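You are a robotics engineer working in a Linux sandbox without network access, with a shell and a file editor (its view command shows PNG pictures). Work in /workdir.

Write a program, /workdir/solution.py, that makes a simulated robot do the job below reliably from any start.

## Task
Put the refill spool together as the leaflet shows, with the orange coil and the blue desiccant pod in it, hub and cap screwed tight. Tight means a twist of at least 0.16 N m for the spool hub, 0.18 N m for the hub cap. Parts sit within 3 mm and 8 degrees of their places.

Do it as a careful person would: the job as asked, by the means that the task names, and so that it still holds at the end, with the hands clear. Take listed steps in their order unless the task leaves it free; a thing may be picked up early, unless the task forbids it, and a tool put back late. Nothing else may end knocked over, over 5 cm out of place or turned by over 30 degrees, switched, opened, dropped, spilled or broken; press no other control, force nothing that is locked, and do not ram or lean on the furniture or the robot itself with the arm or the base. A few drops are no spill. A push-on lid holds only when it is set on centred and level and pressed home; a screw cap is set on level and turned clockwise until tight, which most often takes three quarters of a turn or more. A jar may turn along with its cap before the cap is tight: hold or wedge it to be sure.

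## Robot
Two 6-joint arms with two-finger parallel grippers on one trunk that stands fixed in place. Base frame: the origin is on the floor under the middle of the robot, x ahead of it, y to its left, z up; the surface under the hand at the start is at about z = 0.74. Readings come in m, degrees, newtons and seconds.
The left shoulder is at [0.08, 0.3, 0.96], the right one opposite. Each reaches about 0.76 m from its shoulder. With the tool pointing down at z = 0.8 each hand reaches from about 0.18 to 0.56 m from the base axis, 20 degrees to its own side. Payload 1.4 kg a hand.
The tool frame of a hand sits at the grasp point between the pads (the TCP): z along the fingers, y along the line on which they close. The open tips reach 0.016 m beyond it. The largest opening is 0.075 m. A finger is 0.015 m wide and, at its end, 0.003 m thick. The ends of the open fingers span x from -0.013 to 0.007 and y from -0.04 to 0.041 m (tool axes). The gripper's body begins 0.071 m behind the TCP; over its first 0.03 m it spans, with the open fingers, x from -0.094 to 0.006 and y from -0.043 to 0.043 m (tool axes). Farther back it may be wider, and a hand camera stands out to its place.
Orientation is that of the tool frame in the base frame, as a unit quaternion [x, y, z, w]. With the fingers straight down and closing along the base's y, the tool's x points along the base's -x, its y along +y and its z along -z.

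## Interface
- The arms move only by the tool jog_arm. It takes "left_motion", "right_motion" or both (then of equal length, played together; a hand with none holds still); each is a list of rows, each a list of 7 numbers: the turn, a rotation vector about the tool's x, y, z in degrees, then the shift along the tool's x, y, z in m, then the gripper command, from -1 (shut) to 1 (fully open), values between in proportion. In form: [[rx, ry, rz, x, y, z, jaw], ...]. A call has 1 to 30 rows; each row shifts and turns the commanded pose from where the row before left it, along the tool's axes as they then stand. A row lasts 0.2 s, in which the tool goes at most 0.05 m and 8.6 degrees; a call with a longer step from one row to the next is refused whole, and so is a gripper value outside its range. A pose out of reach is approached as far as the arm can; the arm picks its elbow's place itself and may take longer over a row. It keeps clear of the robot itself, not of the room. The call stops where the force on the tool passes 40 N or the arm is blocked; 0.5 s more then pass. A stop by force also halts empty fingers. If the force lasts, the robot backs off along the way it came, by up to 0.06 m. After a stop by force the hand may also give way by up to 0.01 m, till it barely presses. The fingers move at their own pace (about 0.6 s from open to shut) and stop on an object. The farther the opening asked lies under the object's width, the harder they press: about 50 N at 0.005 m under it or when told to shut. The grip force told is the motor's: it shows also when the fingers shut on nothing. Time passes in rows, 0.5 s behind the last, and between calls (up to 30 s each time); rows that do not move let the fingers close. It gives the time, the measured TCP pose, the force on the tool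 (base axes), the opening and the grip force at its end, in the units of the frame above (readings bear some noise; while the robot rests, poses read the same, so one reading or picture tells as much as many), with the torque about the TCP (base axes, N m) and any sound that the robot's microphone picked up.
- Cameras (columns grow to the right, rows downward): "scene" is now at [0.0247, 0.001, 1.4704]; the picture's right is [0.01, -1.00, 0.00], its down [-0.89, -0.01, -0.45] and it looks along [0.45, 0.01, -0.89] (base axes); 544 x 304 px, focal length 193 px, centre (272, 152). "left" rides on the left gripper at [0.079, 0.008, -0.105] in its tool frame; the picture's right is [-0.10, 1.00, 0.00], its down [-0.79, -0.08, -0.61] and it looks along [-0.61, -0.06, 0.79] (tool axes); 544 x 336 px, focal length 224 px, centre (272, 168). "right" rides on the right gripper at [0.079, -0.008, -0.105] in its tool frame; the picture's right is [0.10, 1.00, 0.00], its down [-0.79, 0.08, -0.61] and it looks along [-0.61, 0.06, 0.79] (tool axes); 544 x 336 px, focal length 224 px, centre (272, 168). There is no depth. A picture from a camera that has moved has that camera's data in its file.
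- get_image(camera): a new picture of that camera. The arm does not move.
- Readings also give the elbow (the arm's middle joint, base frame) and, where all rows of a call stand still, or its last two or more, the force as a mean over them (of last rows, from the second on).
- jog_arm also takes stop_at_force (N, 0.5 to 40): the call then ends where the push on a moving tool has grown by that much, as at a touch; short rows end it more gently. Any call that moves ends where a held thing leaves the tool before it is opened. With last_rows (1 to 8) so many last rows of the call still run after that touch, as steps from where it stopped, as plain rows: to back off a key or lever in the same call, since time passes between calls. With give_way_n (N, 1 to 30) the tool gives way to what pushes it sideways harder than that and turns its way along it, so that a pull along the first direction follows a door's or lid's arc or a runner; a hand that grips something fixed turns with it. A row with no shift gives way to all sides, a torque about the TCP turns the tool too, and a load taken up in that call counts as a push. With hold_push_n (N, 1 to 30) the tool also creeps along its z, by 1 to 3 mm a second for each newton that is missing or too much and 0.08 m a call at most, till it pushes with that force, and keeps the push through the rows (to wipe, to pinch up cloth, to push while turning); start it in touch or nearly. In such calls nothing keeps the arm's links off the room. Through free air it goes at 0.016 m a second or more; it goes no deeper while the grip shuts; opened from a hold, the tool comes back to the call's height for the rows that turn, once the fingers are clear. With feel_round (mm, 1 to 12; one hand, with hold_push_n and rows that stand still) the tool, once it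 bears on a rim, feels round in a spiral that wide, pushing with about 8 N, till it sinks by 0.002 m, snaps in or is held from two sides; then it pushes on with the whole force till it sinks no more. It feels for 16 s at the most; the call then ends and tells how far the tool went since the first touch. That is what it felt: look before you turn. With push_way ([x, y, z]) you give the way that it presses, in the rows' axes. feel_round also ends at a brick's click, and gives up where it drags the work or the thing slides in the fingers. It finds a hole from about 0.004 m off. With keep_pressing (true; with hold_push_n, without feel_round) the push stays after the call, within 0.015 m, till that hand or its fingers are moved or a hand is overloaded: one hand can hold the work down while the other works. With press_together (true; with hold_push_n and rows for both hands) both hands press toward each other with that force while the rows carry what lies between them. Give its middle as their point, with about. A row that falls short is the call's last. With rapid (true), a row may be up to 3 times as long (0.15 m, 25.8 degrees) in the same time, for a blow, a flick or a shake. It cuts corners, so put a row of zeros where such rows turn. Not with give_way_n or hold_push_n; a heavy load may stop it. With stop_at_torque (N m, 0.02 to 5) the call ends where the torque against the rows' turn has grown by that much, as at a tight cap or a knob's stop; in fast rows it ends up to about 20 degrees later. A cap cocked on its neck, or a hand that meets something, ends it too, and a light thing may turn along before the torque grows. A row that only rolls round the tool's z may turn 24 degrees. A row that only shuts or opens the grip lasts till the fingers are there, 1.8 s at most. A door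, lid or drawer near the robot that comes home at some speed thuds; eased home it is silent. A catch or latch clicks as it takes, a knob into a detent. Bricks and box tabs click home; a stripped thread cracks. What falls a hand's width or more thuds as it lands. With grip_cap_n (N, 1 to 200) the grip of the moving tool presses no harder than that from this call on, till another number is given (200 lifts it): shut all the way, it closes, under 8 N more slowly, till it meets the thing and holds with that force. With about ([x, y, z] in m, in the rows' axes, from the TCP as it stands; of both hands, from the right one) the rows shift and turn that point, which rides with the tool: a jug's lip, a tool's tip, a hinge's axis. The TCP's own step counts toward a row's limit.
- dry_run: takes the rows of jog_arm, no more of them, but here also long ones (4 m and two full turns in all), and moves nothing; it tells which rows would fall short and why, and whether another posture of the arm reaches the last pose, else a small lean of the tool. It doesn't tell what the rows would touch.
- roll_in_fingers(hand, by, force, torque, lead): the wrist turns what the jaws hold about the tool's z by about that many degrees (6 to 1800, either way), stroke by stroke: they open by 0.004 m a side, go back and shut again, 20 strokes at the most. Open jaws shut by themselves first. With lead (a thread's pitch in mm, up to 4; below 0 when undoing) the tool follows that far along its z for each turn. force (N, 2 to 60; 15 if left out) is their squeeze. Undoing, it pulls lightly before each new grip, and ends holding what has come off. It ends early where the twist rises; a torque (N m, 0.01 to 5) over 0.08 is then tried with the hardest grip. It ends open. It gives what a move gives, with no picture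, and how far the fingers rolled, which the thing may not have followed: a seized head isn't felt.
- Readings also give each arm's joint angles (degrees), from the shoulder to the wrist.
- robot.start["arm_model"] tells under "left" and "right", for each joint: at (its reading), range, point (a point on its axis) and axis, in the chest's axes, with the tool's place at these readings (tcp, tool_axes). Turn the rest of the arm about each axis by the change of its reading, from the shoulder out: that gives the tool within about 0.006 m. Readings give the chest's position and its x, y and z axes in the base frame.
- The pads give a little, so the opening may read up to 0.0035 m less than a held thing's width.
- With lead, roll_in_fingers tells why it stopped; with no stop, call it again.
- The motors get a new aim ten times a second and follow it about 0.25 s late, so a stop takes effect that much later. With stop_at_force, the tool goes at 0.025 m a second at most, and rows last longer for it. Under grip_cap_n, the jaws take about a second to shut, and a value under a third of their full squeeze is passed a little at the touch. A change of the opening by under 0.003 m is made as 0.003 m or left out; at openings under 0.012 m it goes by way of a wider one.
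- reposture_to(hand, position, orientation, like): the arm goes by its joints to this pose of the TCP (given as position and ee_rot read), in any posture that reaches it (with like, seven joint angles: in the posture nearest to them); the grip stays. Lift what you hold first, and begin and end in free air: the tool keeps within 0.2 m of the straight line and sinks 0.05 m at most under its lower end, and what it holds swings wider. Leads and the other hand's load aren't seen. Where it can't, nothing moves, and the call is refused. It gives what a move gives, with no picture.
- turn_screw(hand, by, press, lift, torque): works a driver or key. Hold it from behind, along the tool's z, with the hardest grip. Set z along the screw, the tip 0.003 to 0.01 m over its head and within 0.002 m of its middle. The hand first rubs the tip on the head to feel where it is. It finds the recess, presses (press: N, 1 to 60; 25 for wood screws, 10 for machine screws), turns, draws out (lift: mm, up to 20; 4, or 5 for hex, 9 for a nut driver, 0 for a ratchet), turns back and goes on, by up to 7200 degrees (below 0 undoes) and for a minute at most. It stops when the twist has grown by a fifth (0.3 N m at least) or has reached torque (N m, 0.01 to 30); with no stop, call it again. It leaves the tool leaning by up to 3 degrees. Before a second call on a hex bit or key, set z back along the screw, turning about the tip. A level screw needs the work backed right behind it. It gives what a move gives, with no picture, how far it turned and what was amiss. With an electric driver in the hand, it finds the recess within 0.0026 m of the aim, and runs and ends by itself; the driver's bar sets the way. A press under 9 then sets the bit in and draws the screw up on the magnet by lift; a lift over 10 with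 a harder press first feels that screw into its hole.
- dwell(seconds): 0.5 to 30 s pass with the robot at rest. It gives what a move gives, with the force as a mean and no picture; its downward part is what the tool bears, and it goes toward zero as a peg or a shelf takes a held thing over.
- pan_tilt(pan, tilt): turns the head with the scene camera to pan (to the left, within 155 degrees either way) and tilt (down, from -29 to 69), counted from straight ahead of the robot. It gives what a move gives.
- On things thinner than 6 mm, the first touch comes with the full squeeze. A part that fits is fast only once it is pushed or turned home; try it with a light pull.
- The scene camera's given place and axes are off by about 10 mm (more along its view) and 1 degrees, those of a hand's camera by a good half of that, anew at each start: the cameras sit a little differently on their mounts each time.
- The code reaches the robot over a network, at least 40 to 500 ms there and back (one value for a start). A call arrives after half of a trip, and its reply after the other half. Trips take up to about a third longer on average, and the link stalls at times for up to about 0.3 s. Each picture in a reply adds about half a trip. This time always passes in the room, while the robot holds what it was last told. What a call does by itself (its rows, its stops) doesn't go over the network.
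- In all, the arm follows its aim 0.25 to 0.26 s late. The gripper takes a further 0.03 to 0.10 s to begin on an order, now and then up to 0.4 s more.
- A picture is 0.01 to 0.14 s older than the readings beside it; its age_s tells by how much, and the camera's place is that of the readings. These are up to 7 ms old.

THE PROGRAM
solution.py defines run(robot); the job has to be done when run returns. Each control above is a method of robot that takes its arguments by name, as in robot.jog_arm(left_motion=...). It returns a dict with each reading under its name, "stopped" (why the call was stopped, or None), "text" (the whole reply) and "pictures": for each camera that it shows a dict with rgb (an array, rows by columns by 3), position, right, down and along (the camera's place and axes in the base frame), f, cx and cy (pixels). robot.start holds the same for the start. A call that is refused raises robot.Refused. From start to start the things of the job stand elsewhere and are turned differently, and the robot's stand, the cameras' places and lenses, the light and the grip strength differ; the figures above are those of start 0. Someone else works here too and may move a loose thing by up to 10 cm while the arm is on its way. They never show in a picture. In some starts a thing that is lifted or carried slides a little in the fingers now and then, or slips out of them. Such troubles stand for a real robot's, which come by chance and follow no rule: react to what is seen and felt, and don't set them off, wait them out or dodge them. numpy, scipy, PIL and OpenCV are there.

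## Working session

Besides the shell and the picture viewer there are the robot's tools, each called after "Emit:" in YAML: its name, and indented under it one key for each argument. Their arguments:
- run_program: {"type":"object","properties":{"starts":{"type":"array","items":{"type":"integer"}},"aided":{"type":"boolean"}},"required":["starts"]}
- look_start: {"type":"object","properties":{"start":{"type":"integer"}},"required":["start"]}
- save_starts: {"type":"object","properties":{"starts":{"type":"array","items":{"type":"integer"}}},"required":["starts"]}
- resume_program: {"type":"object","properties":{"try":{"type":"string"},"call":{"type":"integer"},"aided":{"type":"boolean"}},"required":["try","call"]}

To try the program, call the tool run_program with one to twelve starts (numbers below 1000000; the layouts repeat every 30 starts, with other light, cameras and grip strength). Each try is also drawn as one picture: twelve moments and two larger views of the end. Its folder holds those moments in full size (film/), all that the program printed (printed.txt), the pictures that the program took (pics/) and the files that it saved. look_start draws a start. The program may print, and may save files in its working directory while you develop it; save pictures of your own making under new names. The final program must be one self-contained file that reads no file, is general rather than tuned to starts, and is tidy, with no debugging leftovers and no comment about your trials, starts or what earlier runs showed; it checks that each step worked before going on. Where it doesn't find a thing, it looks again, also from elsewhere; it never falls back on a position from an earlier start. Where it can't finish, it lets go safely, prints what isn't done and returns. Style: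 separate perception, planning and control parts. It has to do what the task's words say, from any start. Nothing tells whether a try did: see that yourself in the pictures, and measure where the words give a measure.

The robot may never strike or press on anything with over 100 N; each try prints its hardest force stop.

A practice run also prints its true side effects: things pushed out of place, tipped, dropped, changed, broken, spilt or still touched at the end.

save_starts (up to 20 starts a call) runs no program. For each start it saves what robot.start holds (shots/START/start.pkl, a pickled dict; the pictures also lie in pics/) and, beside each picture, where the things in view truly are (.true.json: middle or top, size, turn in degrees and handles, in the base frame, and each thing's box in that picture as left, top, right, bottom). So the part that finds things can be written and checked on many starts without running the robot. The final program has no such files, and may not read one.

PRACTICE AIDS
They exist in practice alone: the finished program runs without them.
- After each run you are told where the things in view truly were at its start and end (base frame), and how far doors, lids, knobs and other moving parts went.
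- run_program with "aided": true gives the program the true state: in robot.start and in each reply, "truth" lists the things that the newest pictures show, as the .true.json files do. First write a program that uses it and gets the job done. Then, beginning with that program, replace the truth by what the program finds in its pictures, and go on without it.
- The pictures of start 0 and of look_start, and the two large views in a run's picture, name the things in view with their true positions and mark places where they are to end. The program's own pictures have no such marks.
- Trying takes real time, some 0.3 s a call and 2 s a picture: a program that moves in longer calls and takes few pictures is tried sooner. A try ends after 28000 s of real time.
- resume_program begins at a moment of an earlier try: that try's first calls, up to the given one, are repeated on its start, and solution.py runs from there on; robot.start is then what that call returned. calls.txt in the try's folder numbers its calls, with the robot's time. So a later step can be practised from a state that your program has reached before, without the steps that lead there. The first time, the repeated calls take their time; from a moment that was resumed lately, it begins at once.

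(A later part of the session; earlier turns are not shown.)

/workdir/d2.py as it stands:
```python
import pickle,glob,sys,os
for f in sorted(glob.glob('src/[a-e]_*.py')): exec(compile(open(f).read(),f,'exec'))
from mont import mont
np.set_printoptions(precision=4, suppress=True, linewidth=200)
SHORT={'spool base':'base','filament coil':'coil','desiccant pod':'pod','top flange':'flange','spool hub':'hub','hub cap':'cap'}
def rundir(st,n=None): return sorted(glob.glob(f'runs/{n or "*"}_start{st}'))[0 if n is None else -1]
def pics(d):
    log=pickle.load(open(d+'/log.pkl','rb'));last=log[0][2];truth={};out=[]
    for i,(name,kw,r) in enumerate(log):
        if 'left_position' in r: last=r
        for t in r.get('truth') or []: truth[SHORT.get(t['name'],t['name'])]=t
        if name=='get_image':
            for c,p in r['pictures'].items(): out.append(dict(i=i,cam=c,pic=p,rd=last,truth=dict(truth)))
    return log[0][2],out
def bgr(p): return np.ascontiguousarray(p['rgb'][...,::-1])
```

```bash
cd /workdir && sed -n 1,330p src/f_job.py
```

```text
# ======================================================================================
# The job
# ======================================================================================

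WIDE = ("base", "coil", "flange")
SCREWED = ("hub", "cap")
WEIGHTS = {"base": 0.4, "coil": 2.0, "hub": 0.3, "pod": 0.2, "flange": 0.4, "cap": 0.1}
SEATS = {"base": 0.0, "coil": 0.0037, "hub": 0.008, "pod": 0.017, "flange": 0.038, "cap": 0.050}

# How a part gets past a rim of the stack: that rim's height, the radius of the part's own edge,
# whether this edge goes into the rim (1) or round it (-1), and how low the hand takes the part.
Fit = namedtuple("Fit", "rim radius sense rest")
FITS = {"hub": Fit(0.038, 0.0203, 1, 0.012), "pod": Fit(0.062, 0.014, 1, 0.025),
        "flange": Fit(0.062, 0.0208, -1, 0.038), "cap": Fit(0.062, 0.0205, -1, 0.054)}
HOOK_TILT = 15 * DEG
LIGHT_PRESS, FIRM_PRESS = 13.0, 27.0


def spun_like(pose, hold, like):
    """The tool pose for a hold on a part at this pose, spun about its axis to be most like another."""
    local = inverse(pose) @ like @ hold
    spin = np.arctan2(local[1, 0] - local[0, 1], local[0, 0] + local[1, 1])
    return pose @ frame(about(2, spin)) @ inverse(hold)


class Workshop:
    """The robot at its table: it gets about, and keeps track of where the parts are."""

    def __init__(self, robot):
        self.link = Link(robot)
        self.arms = {side: Arm(self.link, side) for side in SIDES}
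        self.poses, self.chart, self.head_error = {}, None, np.zeros(3)
        self.stack, self.unsure = [], {"hub"}

    @property
    def planner(self):
        return Planner({side: arm.model for side, arm in self.arms.items()}, self.chart, self.poses)

    # ---- getting about

    def go(self, arm, goal):
        self.park(side for side in SIDES if side != arm.side)
        self.travel(arm, goal)

    def travel(self, arm, goal):
        held = (arm.held, arm.hold) if arm.held else None
        way = self.planner.way(arm.side, arm.pose(), goal, arm.gap(), held)
        arm.follow(way[:-1] + [blend(way[-2], goal, 0.6), goal])

    def park(self, sides=SIDES):
        for side in sides:
            arm = self.arms[side]
            if apart(arm.pose(), parked(side))[0] > 0.05:
                if self.chart:
                    self.travel(arm, parked(side))
                else:
                    arm.slide(parked(side), 0.03)

    def view_from(self, point, distance, slant=25 * DEG, across=np.zeros(3)):
        """Take an empty hand to where its camera shows a point well."""
        side, tool = self.planner.close_view(point, distance, slant, across)
        self.arms[side].opening = Arm.FULL_GAP
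        self.go(self.arms[side], tool)
        return self.arms[side]

    # ---- the first look round

    def head_view(self, picture):
        return View(picture, shifted(given_pose(picture), self.head_error))

    def prepare(self):
        """Map the table and calibrate the arms and their cameras on the wide parts."""
        self.park()
        places = {}
        for pan, tilt in ((0, 56), (0, 50), (10, 60), (-10, 60)):
            self.link.call("pan_tilt", pan=pan, tilt=tilt)
            picture = self.link.picture("scene")
            places.update(survey(self.head_view(picture), SHAPES, (Chart.X < 0.85) & (abs(Chart.Y) < 0.58)))
            if len(places) == len(SHAPES):
                break
        if sum(name in places for name in WIDE) < 2:
            raise Trouble("the parts are not on the table")
        self.poses.update({name: standing(place) for name, place in places.items()})
        self.chart = Chart(self.head_view(picture), self.poses)
        spots = self.calibrate_arms()
        error = np.median([spots[name] - places[name] for name in spots], axis=0)
        self.head_error[:2] += error
        self.poses.update({name: standing(spots.get(name, place + error)) for name, place in places.items()})
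        self.chart = Chart(self.head_view(picture), self.poses)

    def calibrate_arms(self):
        names = [name for name in WIDE if name in self.poses]
        pictures = []
        for side, arm in self.arms.items():
            own = []
            for tool in self.planner.calibration_views(side, names):
                self.go(arm, tool)
                own.append(arm.snapshot())
            arm.mount = fit_mount([picture for picture, _ in own], arm.gap(), arm.given_mount)
            pictures += [(arm, *shot) for shot in own]
        places = {name: self.poses[name][:2, 3] for name in names}
        for rough in (True, False):
            shots = []
            for (arm, picture, q), name in product(pictures, names):
                view = arm.view_of(picture, q)
                others = {**self.poses, **{other: standing(place) for other, place in places.items()}}
                if rough:
                    sighting = search(view, name, Chart.around(places[name], 0.085), {}, 0.025, 4 * DEG)
                else:
                    spread = spread_on_table(others[name], 0.003, 0.003, DEG)
                    sighting = trace(view, name, others[name], spread, others, (5, 3, 2, 2))
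                if is_clear(sighting, count=60):
                    shots.append((arm.side, q, arm.mount, sighting))
            models, places, misses = calibrate(self.planner.models, shots, places)
            note("calibrated", [sum(s[0] == side for s in shots) for side in SIDES], np.percentile(misses, [50, 90, 100]).round(1))
            for side, model in models.items():
                self.arms[side].model = model
        return places

    def take_stock(self):
        """Follow up with the head camera on loose parts that are no longer where they were."""
        self.park()
        view, field = self.head_view(self.link.picture("scene")), self.chart.field
        if self.stack:
            field = field & ~Chart.around(self.poses["base"][:2, 3], 0.05)
        loose = [name for name in SHAPES if name not in self.stack]
        for name, place in survey(view, loose, field).items():
            if name not in self.poses or all(np.linalg.norm(spot - middle_of(name, self.poses[name])[:2]) > 0.03
                                             for spot, _ in blobs(view, name, field)):
                note("stock", name, place, tr(name))
                self.poses[name] = standing(place)
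                self.unsure |= {name} & set(ROLLERS)

    # ---- loose parts

    def surroundings(self, arm, view):
        """The poses of all parts at the moment of a view, the one in the hand included."""
        held = {arm.held: view.pose @ inverse(arm.mount) @ arm.hold} if arm.held else {}
        return {**self.poses, **held}

    def sight(self, arm, view, name, support=0.7):
        """See a part about where it is thought to be."""
        guess = self.poses[name]
        loose = (0.004, 3 * DEG) if name not in self.stack and is_propped(name, guess) else (0.0015, 0.3 * DEG)
        sighting = trace(view, name, guess, spread_on_table(guess, 0.004, *loose), self.surroundings(arm, view))
        note("sight", name, sighting, guess)
        return sighting if is_clear(sighting, support) else None

    def spot(self, arm, name):
        """Look for a loose part from where the hand is, and note its pose if it shows."""
        view = arm.look()
        sighting = name in self.poses and name not in self.unsure and self.sight(arm, view, name)
        if not sighting:
            field = self.chart.field
            if self.stack and SHAPES[name].colour == BLACK:
                field = field & ~Chart.around(self.poses["base"][:2, 3], 0.03 * (len(self.stack) == 1))
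            sighting = search_all(view, name, field, self.surroundings(arm, view))
            note("sight", name, sighting, self.poses.get(name, np.eye(4)))
            if not is_clear(sighting):
                return None
            if name == "hub" or (name == "pod" and tilt_of(sighting.pose) > 45 * DEG):
                self.unsure.add(name)
        self.poses[name] = sighting.pose
        return view

    def find(self, name):
        """Find a loose part: where it was, where the head camera sees it, or anywhere on the table."""
        def shows_at(point, distance):
            try:
                return self.spot(self.view_from(point, distance), name)
            except OutOfReach:
                return None

        if name in self.poses and shows_at(middle_of(name, self.poses[name]), 0.2):
            return
        self.take_stock()
        points = [middle_of(other, self.poses[other]) for other in (name, "base") if other in self.poses]
        points += [np.array([x, y, TABLE]) for y in (0, 0.2, 0.4, -0.2, -0.4) for x in (0.35, 0.55)]
        if not any(shows_at(point, 0.16) for point in points):
            raise Trouble(f"the {name} is not to be found")

    def locate(self, arm, name):
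        """Look at a loose part anew and tell whether it still lies about as it did."""
        was = self.poses[name]
        if not self.spot(arm, name):
            self.find(name)
            return False
        shift = np.linalg.norm(middle_of(name, self.poses[name]) - middle_of(name, was))
        return shift < 0.008 and was[:3, 2] @ self.poses[name][:3, 2] > np.cos(12 * DEG) and name not in self.unsure

    def examine(self, name):
        """Make out how the hub or the pod lies and which of its ends is which."""
        self.find(name)
        for distance in (0.09, 0.075, 0.11):
            pose = self.poses[name]
            if name == "pod" and tilt_of(pose) < 45 * DEG:
                return self.unsure.discard(name)
            slant = 65 * DEG if abs(pose[2, 2]) > 0.7 else 15 * DEG
            view = self.spot(self.view_from(middle_of(name, pose), distance, slant, pose[:3, 2] * [1, 1, 0]), name)
            ways = [self.poses[name], reversed_part(name, self.poses[name])]
            marks = [view and top_mark(view, name, way) for way in ways]
            note("marks", marks)
            if all(marks) and max(marks) > (2.5 if name == "hub" else 1) * min(marks):
                self.poses[name] = ways[np.argmax(marks)]
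                return self.unsure.discard(name)
        raise Trouble(f"the ends of the {name} can't be told apart")

    def check_hold(self, arm):
        """Measure how the part sits in the fingers; it may have slid."""
        view = arm.look()
        if not arm.is_holding():
            raise Trouble(f"the {arm.held} has slipped from the fingers")
        others = self.surroundings(arm, view)
        near, far = (trace(view, arm.held, others[arm.held], scale * np.array([0.002, 0.0007, 0.001, DEG, 2 * DEG]),
                           others, reaches) for scale, reaches in ((1, (10, 6, 3, 2, 2)), (4, (16, 10, 6, 3, 2, 2))))
        sighting = far if is_clear(far, 0.05 + near.support if near else 0.6) else near
        note("hold", arm.held, sighting, others[arm.held], "FAR" * (sighting is far))
        if is_clear(sighting, 0.6):
            arm.hold = arm.mount @ inverse(view.pose) @ sighting.pose
        return view

    # ---- the stack

    def seat(self, name):
        """Where a part belongs: on the axis of those that are fixed or fit closely."""
        fitting = ("base", "coil", "hub", "flange") if "hub" in self.stack else ("base",)
        parts = [other for other in self.stack if other in fitting and other in self.poses]
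        return standing(np.mean([self.poses[other][:2, 3] for other in parts], axis=0), TABLE + SEATS[name])

    def stack_top(self):
        return max(SEATS[name] + SHAPES[name].height for name in self.stack)

    def see_stack(self, arm, view):
        """Note where the stack stands if it is about where it was; tells if it is."""
        sightings = [self.sight(arm, view, name) for name in self.stack if name not in (arm.held, "pod")]
        shifts = {s.name: (s.pose - self.poses[s.name])[:3, 3] * [1, 1, 0] for s in sightings if s}
        if not set(shifts) & set(WIDE):
            return False
        for name in set(self.stack) - {arm.held}:
            self.poses[name] = shifted(self.poses[name], shifts.get(name, np.mean(list(shifts.values()), axis=0)))
        return True

    def seek_stack(self, arm, view):
        """Note where the stack stands, even if it has been moved; tells if it shows."""
        if self.see_stack(arm, view):
            return True
        top = [name for name in self.stack if name in WIDE][-1]
        others = {name: pose for name, pose in self.surroundings(arm, view).items() if name not in self.stack}
        field = self.chart.field & Chart.around(self.poses[top][:2, 3], 0.14)
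        sighting = search(view, top, field, others, level=TABLE + SEATS[top])
        note("sight", top, sighting, self.poses[top], "SOUGHT")
        if not is_clear(sighting, 0.6, 50):
            return False
        shift = (sighting.pose - self.poses[top])[:3, 3] * [1, 1, 0]
        self.poses.update({name: shifted(self.poses[name], shift) for name in self.stack if name in self.poses})
        return self.see_stack(arm, view)

    def find_stack(self):
        """Look at the stack with an empty hand, from several sides if need be."""
        for distance, slant in ((0.12, 40 * DEG), (0.24, 20 * DEG), (0.18, 55 * DEG)):
            arm = self.view_from(self.poses["base"][:3, 3] + 0.03 * UP, distance, slant)
            view = arm.look()
            if self.seek_stack(arm, view):
                return view
        raise Trouble("the spool is not to be found")


class Handling(Workshop):
    """Taking parts and putting them down."""

    def grip(self, arm, name, hold, like):
        """Lower the open fingers round a part and close them on it."""
        tool = spun_like(self.poses[name], hold, like)
        arm.slide(tool, 0.005)
        error = arm.settle(tool, within=0.001, tries=4)
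        gap = arm.shut(GRIPS[name].force)
        note("grip", name, error * 1000, gap, self.link.readings[arm.side + "_finger_force"])
        if abs(gap - GRIPS[name].width) > 0.005:
            raise Trouble(f"the fingers did not close on the {name}")
        arm.held, arm.hold = name, inverse(arm.pose()) @ spun_like(self.poses.pop(name), hold, arm.pose()) @ hold

    def pick(self, name, plan):
        """Take a loose part, unless it turns out to lie otherwise than planned for."""
        arm, grip = self.arms[plan.side], GRIPS[name]
        arm.opening = arm.FULL_GAP
        self.go(arm, backed_off(plan.pick))
        if not self.locate(arm, name):
            return False
        above = grip.depth + 0.012 if self.poses[name][2, 2] > 0.7 else 0.04
        arm.opening = grip.opening
        arm.slide(raised(spun_like(self.poses[name], plan.hold, plan.pick), above), learn=True)
        if not self.locate(arm, name):
            return False
        self.grip(arm, name, plan.hold, plan.pick)
        arm.weight = WEIGHTS[name]
        arm.slide(raised(arm.pose(), 0.03))
        self.check_hold(arm)
        return True

    def release(self, arm, rise=0.05):
        name, arm.weight = arm.held, 0.0
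        arm.bear_down(*(8, 0) * (name in SCREWED and name in self.stack), 0)
        self.poses[name], arm.held = arm.part_pose(), None
        arm.set_opening(GRIPS[name].opening)
        if rise:
            arm.slide(raised(arm.pose(), rise))

    def set_down(self, arm, target, like, within=0.002):
        """Lower the held part onto what is right below it, and let go."""
        name, tool = arm.held, spun_like(target, arm.hold, like)
        arm.slide(raised(tool, 0.004), 0.005)
        error = arm.settle(raised(tool, 0.003), arm.hold[:3, 3], within, int(0.005 / within))
        arm.slide(raised(tool, -0.002), 0.003)
        note("down", name, error * 1000, (arm.part_pose() - target)[:3, 3] * 1000)
        self.release(arm)
        self.poses[name] = target

    def put_on_table(self, arm, target, like):
        self.go(arm, raised(spun_like(target, arm.hold, like), 0.03))
        self.check_hold(arm)
        self.set_down(arm, target, like)

    def fetch(self, name, targets, penalties=0, sides=SIDES, leans=TOP_LEANS):
        """Take a part so that it can be set at one of the targets; if need be, shift it first."""
        for _ in range(12):
            if name not in self.poses:
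                self.find(name)
            if name in self.unsure:
                self.examine(name)
            pose = self.poses[name]
```

```bash
cd /workdir && sed -n 331,620p src/f_job.py; cat devlog.py full.py summ.py mk.sh
```

```text
            direct = tilt_of(pose) < 45 * DEG and self.planner.transfer(name, pose, targets, penalties, sides, self.stack, leans)
            plan = direct or self.planner.approach(name, targets[0][:2, 3], sides, leans)
            if not plan:
                raise Trouble(f"no hand can take the {name}")
            arm = self.arms[plan.side]
            note("plan", name, plan.side, bool(direct), plan.cost, (arm.model.backward(plan.pick) / DEG).round(), (arm.model.backward(plan.place) / DEG).round())
            if self.pick(name, plan):
                if direct:
                    return arm, plan
                self.put_on_table(arm, plan.target, plan.place)
        raise Trouble(f"the {name} could not be taken")

    def free_hands(self):
        """Put down what the hands hold and lift them clear."""
        for arm in self.arms.values():
            name = arm.held
            if name in self.stack:
                self.release(arm)
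            elif arm.is_holding():
                arm.slide(raised(arm.pose(), 0.05))
                self.put_on_table(arm, *self.planner.resting_place(arm.side, name, arm.hold, arm.pose()[:2, 3]))
            elif name or arm.pose()[2, 3] < TABLE + 0.12:
                if name:
                    self.poses[name], arm.held, arm.weight = standing(arm.part_pose()[:2, 3]), None, 0.0
                    self.unsure |= {name} & set(ROLLERS)
                elif arm.opening == 0:
                    arm.set_opening(min(arm.gap() + 0.02, arm.FULL_GAP))
                arm.slide(raised(arm.pose(), 0.05))


class Assembly(Handling):
    """The steps of the leaflet."""

    def __init__(self, robot):
        super().__init__(robot)
        self.done, self.idle_twists = [], {side: [] for side in SIDES}

    # ---- putting parts together

    def lay_base(self):
        """Leave the base where it lies if the arms can work there, else move it."""
        if "base" not in self.poses:
            self.find("base")
        targets, costs = self.planner.building_spots()
        note("spots", costs[0], costs.min(), targets[costs.argmin()][:2, 3])
        if costs[0] > costs.min() + 1 or is_propped("base", self.poses["base"]):
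            arm, plan = self.fetch("base", targets, 2 * costs)
            self.put_on_table(arm, plan.target, plan.place)
            self.locate(arm, "base")
        self.stack.append("base")

    def hover(self, arm, like, height):
        """Bring the held part over the stack, and measure both from there."""
        for _ in range(3):
            place = self.poses["base"][:2, 3]
            above = spun_like(standing(place, TABLE + height), arm.hold, like)
            if arm.held == "flange":
                self.go(arm, self.planner.beside(arm.side, above))
            else:
                self.go(arm, above)
            if not self.seek_stack(arm, self.check_hold(arm)):
                break
            if np.linalg.norm(self.poses["base"][:2, 3] - place) < 0.008:
                if arm.held == "flange":
                    self.go(arm, above)
                    self.check_hold(arm)
                return
        raise Trouble("the spool is not where it was")

    def lay_coil(self):
        arm, plan = self.fetch("coil", self.seat("coil")[None])
        self.hover(arm, plan.place, 0.04)
        self.set_down(arm, self.seat("coil"), plan.place, 0.0007)
        return arm

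    def hook(self, arm, pose, side):
        """Dip the low edge of the tilted part past a rim, draw it against the rim and set the part upright."""
        fit = FITS[arm.held]
        across = side * unit((pose @ inverse(arm.hold))[:3, 1] * [1, 1, 0])
        edge, dip = pose[:3, 3] + fit.radius * across, 0.6 * fit.radius * np.sin(HOOK_TILT)

        def tool(tilt, drawn, depth):
            place = edge + fit.sense * drawn * across - depth * UP
            return frame(turn(np.cross(UP, across) * tilt * HOOK_TILT), place) @ shifted(pose, -edge) @ inverse(arm.hold)

        point = carry(inverse(tool(0, 0, 0)), edge[None])[0]
        arm.slide(tool(1, -0.006, -0.007), 0.004)
        e1 = arm.settle(tool(1, -0.006, -0.002), point, 0.001)
        arm.slide(tool(1, -0.006, dip), 0.002)
        e2 = arm.settle(tool(1, -0.006, dip), point, 0.0015, 2)
        arm.slide(tool(1, 0.005, dip), 0.0015)
        arm.follow([tool(1 - share, 0.005 - 0.002 * share, dip + 0.005 * share) for share in np.linspace(0, 1, 20)])
        arm.slide(tool(0, 0, 0.012), 0.002)
        note("hook", arm.held, side, e1 * 1000, e2 * 1000, "depth", (pose - arm.part_pose())[:3, 3] * 1000)
        return pose[2, 3] - arm.part_pose()[2, 3] > 0.0045

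    def insert(self, name):
        """Fetch a part and lower it into the stack or onto it; the hand keeps hold of it."""
        reach = {"sides": self.screwing_sides(), "leans": SCREW_LEANS} if name in SCREWED else {}
        arm, plan = self.fetch(name, self.seat(name)[None], **reach)
        fit, height = FITS[name], self.stack_top() + 0.018
        for side in (1, -1, 1, -1):
            self.hover(arm, plan.place, height)
            rim = standing((self.poses["coil"] if name == "hub" else self.seat(name))[:2, 3], TABLE + fit.rim)
            if self.hook(arm, spun_like(rim, arm.hold, plan.place) @ arm.hold, side):
                rest = raised(self.seat(name), fit.rest - 0.003 - SEATS[name])
                arm.slide(spun_like(rest, arm.hold, plan.place), 0.003)
                note("in", name, (arm.part_pose()[2, 3] - TABLE) * 1000)
                arm.weight = 0.0
                return arm
            arm.slide(raised(arm.pose(), TABLE + height - arm.part_pose()[2, 3]), 0.004)
        raise Trouble(f"the {name} does not go in")

    # ---- screwing

    def screwing_sides(self):
        strains = {side: self.planner.screwing_strain(side, self.poses["base"][:2, 3]) for side in SIDES}
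        return [side for side in sorted(SIDES, key=strains.get) if strains[side] <= max(4, min(strains.values()))]

    def take_anew(self, arm, name):
        """Grip a screwed part with the hand swung back as far as it goes; tells the turn now possible."""
        hold, swinging = hold_for(name, SCREW_LEANS[1]), arm.held is not None
        if swinging:
            self.release(arm, 0)
        self.poses[name] = raised(self.seat(name), 0.002)
        first, angle = self.planner.stroke(arm.side, name, self.poses[name], hold, self.stack)
        if swinging:
            back = arm.model.backward(first)[5] - arm.joints()[5]
            now = spun_like(self.poses[name], hold, arm.pose()) @ hold
            arm.follow(now @ frame(about(2, np.linspace(0, back, 25)[1:])) @ inverse(hold))
        else:
            arm.opening = GRIPS[name].opening
            self.go(arm, raised(first, 0.035))
        if not self.see_stack(arm, arm.look()):
            raise Trouble("the spool is not where it was")
        self.poses[name] = raised(self.seat(name), 0.002)
        self.grip(arm, name, hold, first)
        return angle

    def screw(self, name):
        """Turn a part clockwise until the twist shows that it is tight."""
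        arm = next((arm for arm in self.arms.values() if arm.held == name), None)
        if arm:
            first, angle = self.planner.stroke(arm.side, name, self.seat(name), arm.hold, self.stack)
            angle += arm.joints()[5] - arm.model.backward(first)[5]
        else:
            arm = self.arms[self.screwing_sides()[0]]
            angle = self.take_anew(arm, name)
        idle, snug = self.idle_twists[arm.side], False
        for _ in range(10):
            if not snug:
                snug, angle = self.run_down(arm, angle, idle)
            if snug and angle > 45 * DEG:
                if self.tighten(arm, angle, np.median(idle)):
                    return arm
                snug = False
            angle = self.take_anew(arm, name)
        raise Trouble(f"the {name} does not get tight")

    def run_down(self, arm, angle, idle):
        """Turn under a light push until the thread resists; tells if it did and the turn left."""
        arm.bear_down(7, LIGHT_PRESS, LIGHT_PRESS)
        path = arm.orbit(arm.part_pose()[:3, 3], -np.arange(5 * DEG, angle + 0.01, 5 * DEG))
        for done in range(0, len(path), 5):
            arm.follow(path[done:done + 5], LIGHT_PRESS)
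            twist = arm.twist(LIGHT_PRESS)
            note("run", round(arm.joints()[5] / DEG), twist, (arm.part_pose()[2, 3] - TABLE) * 1000, tr(arm.held, "base"))
            if len(idle) > 2 and twist > np.median(idle) + 0.09:
                return True, angle - (done + 5) * 5 * DEG
            idle.append(twist)
        return False, 0.0

    def tighten(self, arm, angle, idle):
        """Push so hard that the table holds the base, and turn on in small steps."""
        arm.bear_down(*np.array([0.5, 0.7, 0.9, 1, 1]) * FIRM_PRESS)
        twists = []
        for pose in arm.orbit(arm.part_pose()[:3, 3], -np.arange(4 * DEG, min(angle, 70 * DEG), 4 * DEG)):
            arm.follow([pose], FIRM_PRESS)
            twists.append(arm.twist(FIRM_PRESS) - idle)
            note("tight", twists[-1], tr(arm.held, "base"))
            if twists[-1] > 0.4 or sum(twist > 0.24 for twist in twists) >= 3:
                return True
        return False

    # ---- the steps and their checks

    def sits_well(self, view, name, higher=0.0):
        """Whether a part shows in its seat, or no more than so much higher."""
        seat, others = self.seat(name), {other: self.poses[other] for other in self.stack if other != name}
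        if name == "pod":
            note("overlap", overlap(view, name, seat, others))
            return overlap(view, name, seat, others) > 0.5
        sighting = trace(view, name, seat, (0.003, 0.003, 0.003, 2 * DEG, 2 * DEG), others)
        note("sight", name, sighting, seat, "SEAT")
        if not is_clear(sighting, 0.6, 20):
            return False
        top = (sighting.pose - seat)[:3] @ (0, 0, SHAPES[name].height, 1)
        return (np.hypot(*top[:2]) < (0.002 if name == "coil" else 0.0035) and -0.004 < top[2] < 0.004 + higher
                and tilt_of(sighting.pose) < 5 * DEG)

    def add(self, name):
        """Do the leaflet's step for a part, and check it."""
        if name == "base":
            return self.lay_base()
        arm = None
        if name not in self.stack:
            self.take_stock()
            arm = self.lay_coil() if name == "coil" else self.insert(name)
            self.stack.append(name)
        if name in SCREWED:
            arm = self.screw(name)
        if arm and arm.held:
            self.release(arm)
        self.poses[name] = self.seat(name)
        view = arm and arm.look()
        if not (view and self.see_stack(arm, view) and self.sits_well(view, name)):
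            if not self.sits_well(self.find_stack(), name):
                raise Trouble(f"the {name} does not sit in its place")

    def recover(self, name):
        """After a mishap, empty the hands and find out where the stack and the part have got to."""
        self.free_hands()
        if name in self.stack:
            self.stack.remove(name)
        if self.stack:
            lost = self.poses.pop(name, None)
            if self.sits_well(self.find_stack(), name, 0.006 * (name in SCREWED)):
                self.stack.append(name)
                self.poses[name] = self.seat(name)
                return self.unsure.discard(name)
            self.poses.update({} if lost is None else {name: lost})
        self.find(name)

    def build(self):
        """Go through the steps in their order; each gets several tries."""
        persist(self.prepare, self.free_hands, 3)
        for name in SEATS:
            persist(lambda: self.add(name), lambda: self.recover(name), 7)
            self.done.append(name)
            dump(self, name); note("DONE", name, tr(*SHAPES))

    def withdraw(self):
        """Let go of everything and take the hands clear."""
        self.free_hands()
        self.park()


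def persist(step, remedy, tries):
    """Do a step; if it goes wrong, apply the remedy and try again."""
    for tried in range(1, tries + 1):
        try:
            if tried > 1:
                remedy()
            return step()
        except Trouble as trouble:
            note("TROUBLE", trouble)
            if tried == tries:
                raise


def run(robot):
    assembly = Assembly(robot)
    try:
        assembly.build()
        print("The spool is put together, with hub and cap screwed tight.")
    except Trouble as trouble:
        print(f"Not fitted: {', '.join(name for name in SEATS if name not in assembly.done)}; {trouble}.")
    try:
        persist(assembly.withdraw, lambda: None, 3)
    except Trouble as trouble:
        print(f"The hands are not clear: {trouble}.")
import pickle, traceback
np.set_printoptions(precision=2, suppress=True, linewidth=200)
LOG=[];TRUTH={};OUT=open('out.txt','w');SPY=[]
SHORT={'spool base':'base','filament coil':'coil','desiccant pod':'pod','top flange':'flange','spool hub':'hub','hub cap':'cap'}
class Spy:
    def __init__(s,robot):
        s.r=robot;s.start=robot.start;s.Refused=robot.Refused;s.n=0;s.t=0;s.note('start',{},robot.start);SPY.append(s)
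    def note(s,name,kw,rep):
        for t in rep.get('truth') or []: TRUTH[SHORT.get(t['name'],t['name'])]=t
        s.t=rep.get('time',s.t)
        LOG.append((name,kw,rep if name in('start','get_image') else {k:v for k,v in rep.items() if k!='pictures'}))
        if rep.get('stopped'): note('STOPPED',name,rep['stopped'][:70],'gaps',rep['left_finger_gap'],rep['right_finger_gap'],'at',rep['left_position' if 'left_motion' in kw else 'right_position'])
        for k in rep:
            if 'sound' in k or 'hear' in k: note('SOUND',k,rep[k])
        return rep
    def __getattr__(s,name):
        def f(**kw):
            s.n+=1
            return s.note(name,kw,getattr(s.r,name)(**kw))
        return f
def save(): pickle.dump(LOG,open('log.pkl','wb'))
def note(*a):
    a=list(a)
    if a[0] in('sight','hold'):
        g,guess=a[2],a[3];a=a[:2]+a[4:]
        if g is None: a.append('none')
        else:
            d=offset_between(guess,g.pose) if a[0]=='hold' else np.r_[(g.pose-guess)[:3,3],offset_between(guess,g.pose)[3:]]
            a+=['s%.2f n%d'%(g.support,g.count),(d*[1e3,1e3,1e3,57.3,57.3]).round(1),'at',(middle_of(g.name,g.pose)*1000).round(1)]
            if g.name in TRUTH: a+=['err',((middle_of(g.name,g.pose)-TRUTH[g.name]['centre'])*1000).round(),'tilt',TRUTH[g.name]['tilt']]
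            draw(g,a[0])
    print('%d %.0fs'%(SPY[-1].n,SPY[-1].t),*[round(float(x),4) if isinstance(x,float) else x for x in a],file=OUT,flush=True)
def draw(g,tag):
    v=g.view;im=cv2.resize(np.clip(v.rgb[...,::-1]*170,0,255).astype(np.uint8),None,fx=2,fy=2,interpolation=cv2.INTER_CUBIC)
    for p in silhouette(v,g.name,g.pose,{})[1]: cv2.circle(im,tuple(((p+.5)*2).astype(int)),1,(0,255,0),-1)
    cv2.imwrite('v%03d_%s_%s.jpg'%(SPY[-1].n,tag,g.name),im)
def dump(w,name):
    d=dict(aims=w.link.aims,poses=w.poses,chart=w.chart,head_error=w.head_error,arms={s:{k:v for k,v in a.__dict__.items() if k!='link'} for s,a in w.arms.items()})
    def plain(x):
        if isinstance(x,dict): return {k:plain(v) for k,v in x.items()}
        if isinstance(x,(Chart,Kinematics,ArmModel)): return ('OBJ',type(x).__name__,plain(x.__dict__))
        return x
    d.update({k:v for k,v in w.__dict__.items() if k not in d and k!='link'})
    pickle.dump(plain(d),open(name+'.pkl','wb'));note('DUMP',name)

def restore(robot,path):
    d=pickle.load(open(path,'rb'))
    def back(x):
        if isinstance(x,dict): return {k:back(v) for k,v in x.items()}
        if isinstance(x,tuple) and len(x)==3 and isinstance(x[0],str) and x[0]=='OBJ':
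            o=object.__new__(globals()[x[1]]);o.__dict__.update(back(x[2]));return o
        return x
    d=back(d);d.setdefault('done',list(d['stack']));w=object.__new__(Assembly);w.link=Link(Spy(robot));arms=d.pop('arms');w.__dict__.update(d);w.arms={}
    w.link.aims=w.__dict__.pop('aims',None) or {s:a.pop('aim') for s,a in arms.items()}
    for s,a in arms.items():
        w.arms[s]=object.__new__(Arm);w.arms[s].__dict__.update(a);w.arms[s].link=w.link
    return w
def tr(*names): return ' '.join('%s %s y%s t%s'%(n,(np.array(TRUTH[n]['centre'])*1000).round(1),TRUTH[n].get('yaw'),TRUTH[n].get('tilt')) for n in names if n in TRUTH)
def wrench(arm):
    q=arm.joints();a=arm.aim();p=arm.kinematics.forward(q)[:3,3]
    J=np.array([arm.kinematics.joint_torques(q,p,e[:3],e[3:]) for e in np.eye(6)]).T
    return np.linalg.solve(J,(a-q)*arm.STIFFNESS)
run0=run
def run(robot):
    try: run0(Spy(robot))
    except Exception: note(traceback.format_exc());print(traceback.format_exc())
    finally: save()
import sys,glob,re,os
import numpy as np
runs=sorted(glob.glob('runs/*'));n=int(sys.argv[1]);
for d in runs[-n:] if len(sys.argv)<3 else [r for r in runs if n<=int(r[5:8])<=int(sys.argv[2])]:
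    if not os.path.exists(d+'/out.txt'): print(d,'no log');continue
    L=open(d+'/out.txt').read().split('\n');o=[];tight=[];strokes=0
    for l in L:
        w=l.split()
        if len(w)<3: continue
        k=w[2]
        if k=='plan': o.append(w[3][:2]+w[4][0].upper()+('' if w[5]=='True' else '~'))
        elif k=='hook': dz=float(re.findall(r'-?\d+\.?\d*',l.split('depth')[1])[-1]);o.append('h%.0f'%dz)
        elif k=='tight': tight.append(float(w[3]))
        elif k=='TROUBLE': o.append('<%s:%s>'%(w[0],'SLIP' if 'left the tool' in l else ' '.join(w[3:])[:60]))
        elif k=='stock': o.append('moved:'+w[3])
        elif k=='SOUND': o.append('(%s)'%' '.join(w[4:])[:30])
        elif k=='DONE':
            o.append(('t%d/%.2f '%(len(tight),tight[-1]) if tight else '')+'['+w[3].upper()+'@'+w[0]+']');tight=[]
        elif 'Traceback' in l: o.append('CRASH '+L[-3])
    print(d[5:],L[-2].split()[1] if len(L)>1 and len(L[-2].split())>1 else '',' '.join(o))
cat src/a_head.py src/b_geom.py src/c_see.py src/d_plan.py src/e_ctrl.py src/f_job.py devlog.py $1 > solution.py
```

```bash
cd /workdir && ls runs | tail -12 && python3 summ.py 6 && ls runs/031_start2 | head -80
```

```text
025_start1
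026_start1
027_start1
028_start1
029_start1
030_start1
031_start2
031_start5
031_start6
031_start7
031_start8
031_start9
031_start2 496s [BASE@43] coL [COIL@69] huL~ huL moved:hub <108:no hand gets near enough to look> moved:hub moved:hub <119:no hand gets near enough to look> moved:hub moved:hub <130:no hand gets near enough to look> moved:hub moved:hub <142:no hand gets near enough to look> moved:hub <153:no hand gets near enough to look> moved:hub moved:hub <168:no hand gets near enough to look> moved:hub moved:hub <179:no hand gets near enough to look>
031_start5 1497s baR <49:SLIP> baR <61:SLIP> baR <72:the fingers did not close on the base> baR [BASE@92] coR <107:SLIP> coR [COIL@135] huL~ huL h15 t5/0.48 [HUB@294] poR poR h1 h1 h0 h-0 <369:the pod does not go in> poR h11 [POD@417] flR <430:SLIP> flR <446:SLIP> <449:the flange has slipped from the fingers> flR h11 [FLANGE@490] caR h-0 h-1 h-1 h-1 <568:the cap does not go in> caR h6 t12/0.31 [CAP@731]
031_start6 1776s [BASE@43] coL [COIL@71] huL~ huR~ huR huR huR h11 t6/0.55 [HUB@265] poL h12 [POD@299] flR <313:SLIP> flR h11 [FLANGE@354] caR h7 <484:the cap does not sit in its place> caL <504:the spool is not where it was> <520:the spool is not to be found> <526:the spool is not to be found> <760:the cap does not get tight> caL <783:the spool is not where it was> <799:the spool is not to be found>
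031_start7 850s [BASE@43] coL [COIL@66] huL~ huR h9 t4/0.51 [HUB@228] poR poR h11 [POD@262] flR h9 [FLANGE@294] caR h7 t2/0.41 [CAP@434]
031_start8 846s [BASE@43] coL coL coL coL coL [COIL@83] huR~ huL h13 t3/0.43 [HUB@244] poR poR h13 [POD@271] flR h12 [FLANGE@301] caR h7 t4/0.38 [CAP@426]
031_start9 254s baL <54:the fingers did not close on the base> baL <64:the fingers did not close on the base> baL <76:the fingers did not close on the base> baL <86:the fingers did not close on the base> baL <96:the fingers did not close on the base> baL <106:the fingers did not close on the base> baL <116:the fingers did not close on the base>
base.pkl
calls.txt
coil.pkl
film
film.png
log.pkl
out.txt
pics
printed.txt
solution.py
v047_sight_coil.jpg
v049_sight_coil.jpg
v054_hold_coil.jpg
v056_hold_coil.jpg
v056_sight_base.jpg
v069_sight_base.jpg
v069_sight_coil.jpg
v073_sight_hub.jpg
v075_sight_hub.jpg
v078_sight_hub.jpg
v080_sight_hub.jpg
v086_hold_hub.jpg
v089_hold_hub.jpg
v098_sight_hub.jpg
v100_sight_hub.jpg
v104_sight_hub.jpg
v108_sight_hub.jpg
v111_sight_base.jpg
v111_sight_coil.jpg
v111_sight_hub.jpg
v115_sight_hub.jpg
v119_sight_hub.jpg
v122_sight_base.jpg
v122_sight_coil.jpg
v122_sight_hub.jpg
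v126_sight_hub.jpg
v130_sight_hub.jpg
v133_sight_base.jpg
v133_sight_coil.jpg
v133_sight_hub.jpg
v137_sight_hub.jpg
v142_sight_hub.jpg
v145_sight_base.jpg
v145_sight_coil.jpg
v145_sight_hub.jpg
v149_sight_hub.jpg
v153_sight_hub.jpg
v156_sight_base.jpg
v156_sight_coil.jpg
v156_sight_hub.jpg
v160_sight_hub.jpg
v168_sight_hub.jpg
v171_sight_base.jpg
v171_sight_coil.jpg
v171_sight_hub.jpg
v175_sight_hub.jpg
v179_sight_hub.jpg
```

```bash
cd /workdir && grep -n "hub" runs/031_start2/out.txt | head -40 | cut -c1-220; cat mont.py; python3 mont.py tmp/m.png runs/031_start2/v098_sight_hub.jpg runs/031_start2/v100_sight_hub.jpg runs/031_start2/v104_sight_hub.jpg runs/031_start2/v108_sight_hub.jpg
```

```text
5:43 118s DONE base base [361. -34. 748.] y4.0 t0 coil [511.  81. 757.] y-94.0 t0 hub [421. 352. 760.] y110.0 t90 pod [ 413. -339.  765.] y-167.0 t0 flange [ 494. -210.  746.] y-93.0 t0 cap [ 323. -176.  750.] y-67.0 t0
18:69 173s DONE coil base [363. -35. 748.] y4.0 t0 coil [364. -35. 761.] y-114.0 t0 hub [421. 352. 760.] y110.0 t90 pod [ 413. -339.  765.] y-167.0 t0 flange [ 494. -210.  746.] y-93.0 t0 cap [ 323. -176.  750.] y-67.0 t
19:73 184s sight hub s0.91 n178 [  8.3 -15.1  22.1 -53.9 -19.5] at [416.7 355.7 762.2] err [-4.  4.  2.] tilt 90
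20:75 188s sight hub s0.79 n91 [-0.   1.5 -1.1  0.2 -0.4] at [416.6 357.1 761. ] err [-4.  5.  1.] tilt 90
22:75 188s plan hub left False 1.4685 [ 34.  45.  22. -61. -38.  73.] [ -28.   33.   37. -126.   -2.   -1.]
23:78 196s sight hub s0.91 n108 [-0.6  4.3 -0.5  0.2  0.2] at [415.9 361.3 760.5] err [-5.  9.  1.] tilt 90
24:80 200s sight hub s0.84 n93 [ 0.2 -0.5 -1.2 -0.7 -0. ] at [416.4 360.9 759.3] err [-5.  9. -1.] tilt 90
25:84 208s grip hub [ 0.52 -0.31 -0.85] 0.0397 58.8
26:86 211s hold hub  s0.90 n60 [ 0.5  0.1  1.9 -0.6 -0.4] at [415.5 362.8 790.5] err [-5. 10. -0.] tilt 90
27:89 219s hold hub  s0.96 n64 [ 0.  -0.1  0.  -0.1 -0.2] at [489.   79.7 800.3] err [-2. -0. -1.] tilt 1
28:93 228s down hub [ 0.05 -0.   -2.69] [ 0.   -0.8  -0.42]
29:96 234s plan hub left True 0.1629 [-28.  46.  -9. -58.  -1.  -2.] [-50.  39.   1. -61.  -1.   0.]
30:98 238s sight hub s0.66 n81 [-0.4  0.1 -1.2  0.5 -0.1] at [489.6  79.9 765.8] err [-1. -0. -1.] tilt 0
31:98 238s sight hub none
32:100 242s sight hub s0.51 n70 [-1.5  1.2 -0.8  0.2 -0.1] at [488.5  81.1 766.2] err [-2.  1. -1.] tilt 0
33:100 242s sight hub none
34:104 255s sight hub s0.50 n67 [-0.6  1.3 -0.7  0.1 -0. ] at [489.4  81.3 766.3] err [-2.  1. -1.] tilt 0
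35:104 255s sight hub s0.84 n41 [466.7 113.8  20.4 -57.2  -3.8] at [954.9 220.8 760.3] err [464. 141.  -7.] tilt 0
36:106 261s stock hub [0.5  0.08] hub [491.  80. 767.] y150.0 t0
37:108 267s sight hub s0.82 n41 [451.7 113.2  21.2 -57.3  -0.8] at [947.3 220.1 761.1] err [456. 140.  -6.] tilt 0
41:111 279s sight hub SEAT s0.28 n18 [-0.7 -1.7 -1.7  0.5  0.3] at [358.7 -35.7 773.3] err [-132. -116.    6.] tilt 0
42:113 285s stock hub [ 0.95 -0.62] hub [491.  80. 767.] y150.0 t0
43:115 291s sight hub s0.87 n131 [ 19.5 409.9  22.1 -57.2   3.7] at [ 969.2 -183.2  762.3] err [ 478. -263.   -5.] tilt 0
44:117 297s stock hub [0.49 0.08] hub [491.  80. 767.] y150.0 t0
45:119 303s sight hub s0.85 n55 [422.9 103.8  21.1 -57.3   1.9] at [911.8 210.8 761.1] err [421. 131.  -6.] tilt 0
49:122 315s sight hub SEAT s0.29 n18 [-2.  -1.6 -1.7  2.2  0.8] at [357.6 -36.7 773.3] err [-133. -117.    6.] tilt 0
50:124 321s stock hub [0.49 0.08] hub [491.  80. 767.] y150.0 t0
51:126 327s sight hub s0.89 n40 [455.7 113.   21.7 -57.3  -0.8] at [947.3 220.  761.7] err [456. 140.  -5.] tilt 0
52:128 333s stock hub [0.49 0.08] hub [491.  80. 767.] y150.0 t0
53:130 339s sight hub s0.91 n59 [411.7 101.9  21.5 -56.4  10.3] at [908.5 208.5 761.5] err [418. 128.  -5.] tilt 0
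57:133 351s sight hub SEAT s0.34 n21 [-0.8 -0.7 -1.9  1.1  1.4] at [358.9 -35.4 773. ] err [-132. -115.    6.] tilt 0
58:135 356s stock hub [ 0.93 -0.6 ] hub [491.  80. 767.] y150.0 t0
59:137 362s sight hub s0.88 n129 [ 32.8 394.6  23.  -57.2   3.4] at [ 966.4 -182.5  763.1] err [ 475. -262.   -4.] tilt 0
60:140 368s stock hub [0.49 0.08] hub [491.  80. 767.] y150.0 t0
61:142 375s sight hub s0.93 n71 [465.1 114.3  20.4 -55.8 -12.9] at [951.1 220.6 760.5] err [460. 141.  -7.] tilt 0
65:145 387s sight hub SEAT s0.27 n17 [ 0.1 -0.7 -2.5  0.7  1. ] at [359.8 -34.9 772.5] err [-131. -115.    5.] tilt 0
66:149 398s sight hub s0.89 n133 [   9.1 -404.2    2.8  -16.3   -0.2] at [ 967.9 -183.   763.2] err [ 477. -263.   -4.] tilt 0
67:151 404s stock hub [0.49 0.08] hub [491.  80. 767.] y150.0 t0
68:153 410s sight hub s0.76 n65 [425.5 105.9  20.2 -56.1 -11.5] at [912.1 212.3 760.3] err [421. 132.  -7.] tilt 0
72:156 422s sight hub SEAT s0.31 n20 [-0.7 -1.6 -1.5  0.9  0.8] at [359.  -36.  773.5] err [-132. -116.    7.] tilt 0
import sys,cv2,numpy as np
def mont(ims,cols,out,scale=1,labels=None):
    ims=[cv2.resize(i,None,fx=scale,fy=scale,interpolation=cv2.INTER_CUBIC) if scale!=1 else i.copy() for i in ims]
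    H=max(i.shape[0] for i in ims);W=max(i.shape[1] for i in ims)
    rows=(len(ims)+cols-1)//cols
    M=np.zeros((rows*H,cols*W,3),np.uint8)
    for k,i in enumerate(ims):
        if labels: cv2.putText(i,str(labels[k]),(4,14),0,0.5,(0,255,255),1)
        M[k//cols*H:k//cols*H+i.shape[0],k%cols*W:k%cols*W+i.shape[1]]=i
    cv2.imwrite(out,M)
if __name__=='__main__':
    cols=int(sys.argv[1]);sc=float(sys.argv[2]);fs=sys.argv[3:]
    mont([cv2.imread(f) for f in fs],cols,'tmp/m.png',sc,[f.split('/')[-1] for f in fs])Traceback (most recent call last):
  File "/workdir/mont.py", line 12, in <module>
    cols=int(sys.argv[1]);sc=float(sys.argv[2]);fs=sys.argv[3:]
ValueError: invalid literal for int() with base 10: 'tmp/m.png'
```

```bash
cd /workdir && python3 mont.py 2 0.8 runs/031_start2/v098_sight_hub.jpg runs/031_start2/v100_sight_hub.jpg runs/031_start2/v104_sight_hub.jpg runs/031_start2/v108_sight_hub.jpg; cat t9.py t10.py
```

```text
from d2 import *
import importlib
src=open('solution.py').read();exec(src[:src.index('import pickle, traceback')])
d=pickle.load(open('runs/022_start1/fit_hub.pkl','rb'))
def back(x):
    if isinstance(x,dict): return {k:back(v) for k,v in x.items()}
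    if isinstance(x,tuple) and len(x)==3 and isinstance(x[0],str) and x[0]=='OBJ':
        o=object.__new__(globals()[x[1]]);o.__dict__.update(back(x[2]));return o
    return x
d=back(d);L=pickle.load(open('runs/028_start1/log.pkl','rb'));a=object.__new__(Arm);a.__dict__.update(d['arms']['right'])
p=L[6][2]['pictures']['right'];q=a.kinematics.backward(given_pose(p)@inverse(a.given_mount));v=hand_view(p,a.model.forward(q),a.mount,.048)
pose=standing((.3973,-.1354),.7419);g=trace(v,'pod',pose,spread_on_table(pose,.004),{})
pts,px,nr,ch=silhouette(v,'pod',g.pose,{});off,con=find_edges(v.layers,px,nr,ch,2)
for i in (54,56,58,60,76,78):
    print(pts[i].round(3),ch[i].round(2),con[i].round(2));print(sample(v.layers,(px[i]+np.array([-4,-2.5,-1,1,2.5])[:,None]*nr[i])[None])[0].round(2).tolist())
from d2 import *
np.set_printoptions(precision=2,suppress=True,linewidth=220)
def back(x):
    if isinstance(x,dict): return {k:back(v) for k,v in x.items()}
    if isinstance(x,tuple) and len(x)==3 and isinstance(x[0],str) and x[0]=='OBJ':
        o=object.__new__(globals()[x[1]]);o.__dict__.update(back(x[2]));return o
    return x
d=back(pickle.load(open('runs/022_start1/fit_hub.pkl','rb')));L=pickle.load(open('runs/029_start1/log.pkl','rb'))
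side='left';a=d['arms'][side];K=a['kinematics'];aim=a['aim'];print(a['lag']/DEG, d['arms']['right']['lag']/DEG)
def rp(r): return frame(Rotation.from_quat(r[side+'_ee_rot']).as_matrix(),r[side+'_position'])
q=K.backward(rp(L[0][2]))
for i,(n,kw,r) in enumerate(L):
    if n!='jog_arm' or side+'_motion' not in kw: continue
    A=[]
    for row in kw[side+'_motion']:
        aim=aim@frame(turn(np.array(row[:3])*DEG),row[3:6]);A.append(K.backward(aim))
    q1=K.backward(rp(r))
    if 83<=i<=107 and len(A)>2: print(i,len(A),'want',(A[-1]-q)/DEG,'lead',(A[-2]-A[-1])/DEG,'left',(A[-1]-q1)/DEG)
    q=q1
print('----')
aim=a['aim'];T=None
for i,(n,kw,r) in enumerate(L):
    if n!='jog_arm': continue
    for row in kw.get(side+'_motion',[]): aim=aim@frame(turn(np.array(row[:3])*DEG),row[3:6])
    if r['stopped']: T=rp(r)@inverse(aim);print(i,'aim-q',(K.backward(aim)-K.backward(rp(r)))/DEG);print(r['text'][-600:])
    if i in (86,96,104): print(i,'bias',(K.backward(T@aim)-K.backward(aim))/DEG)
```

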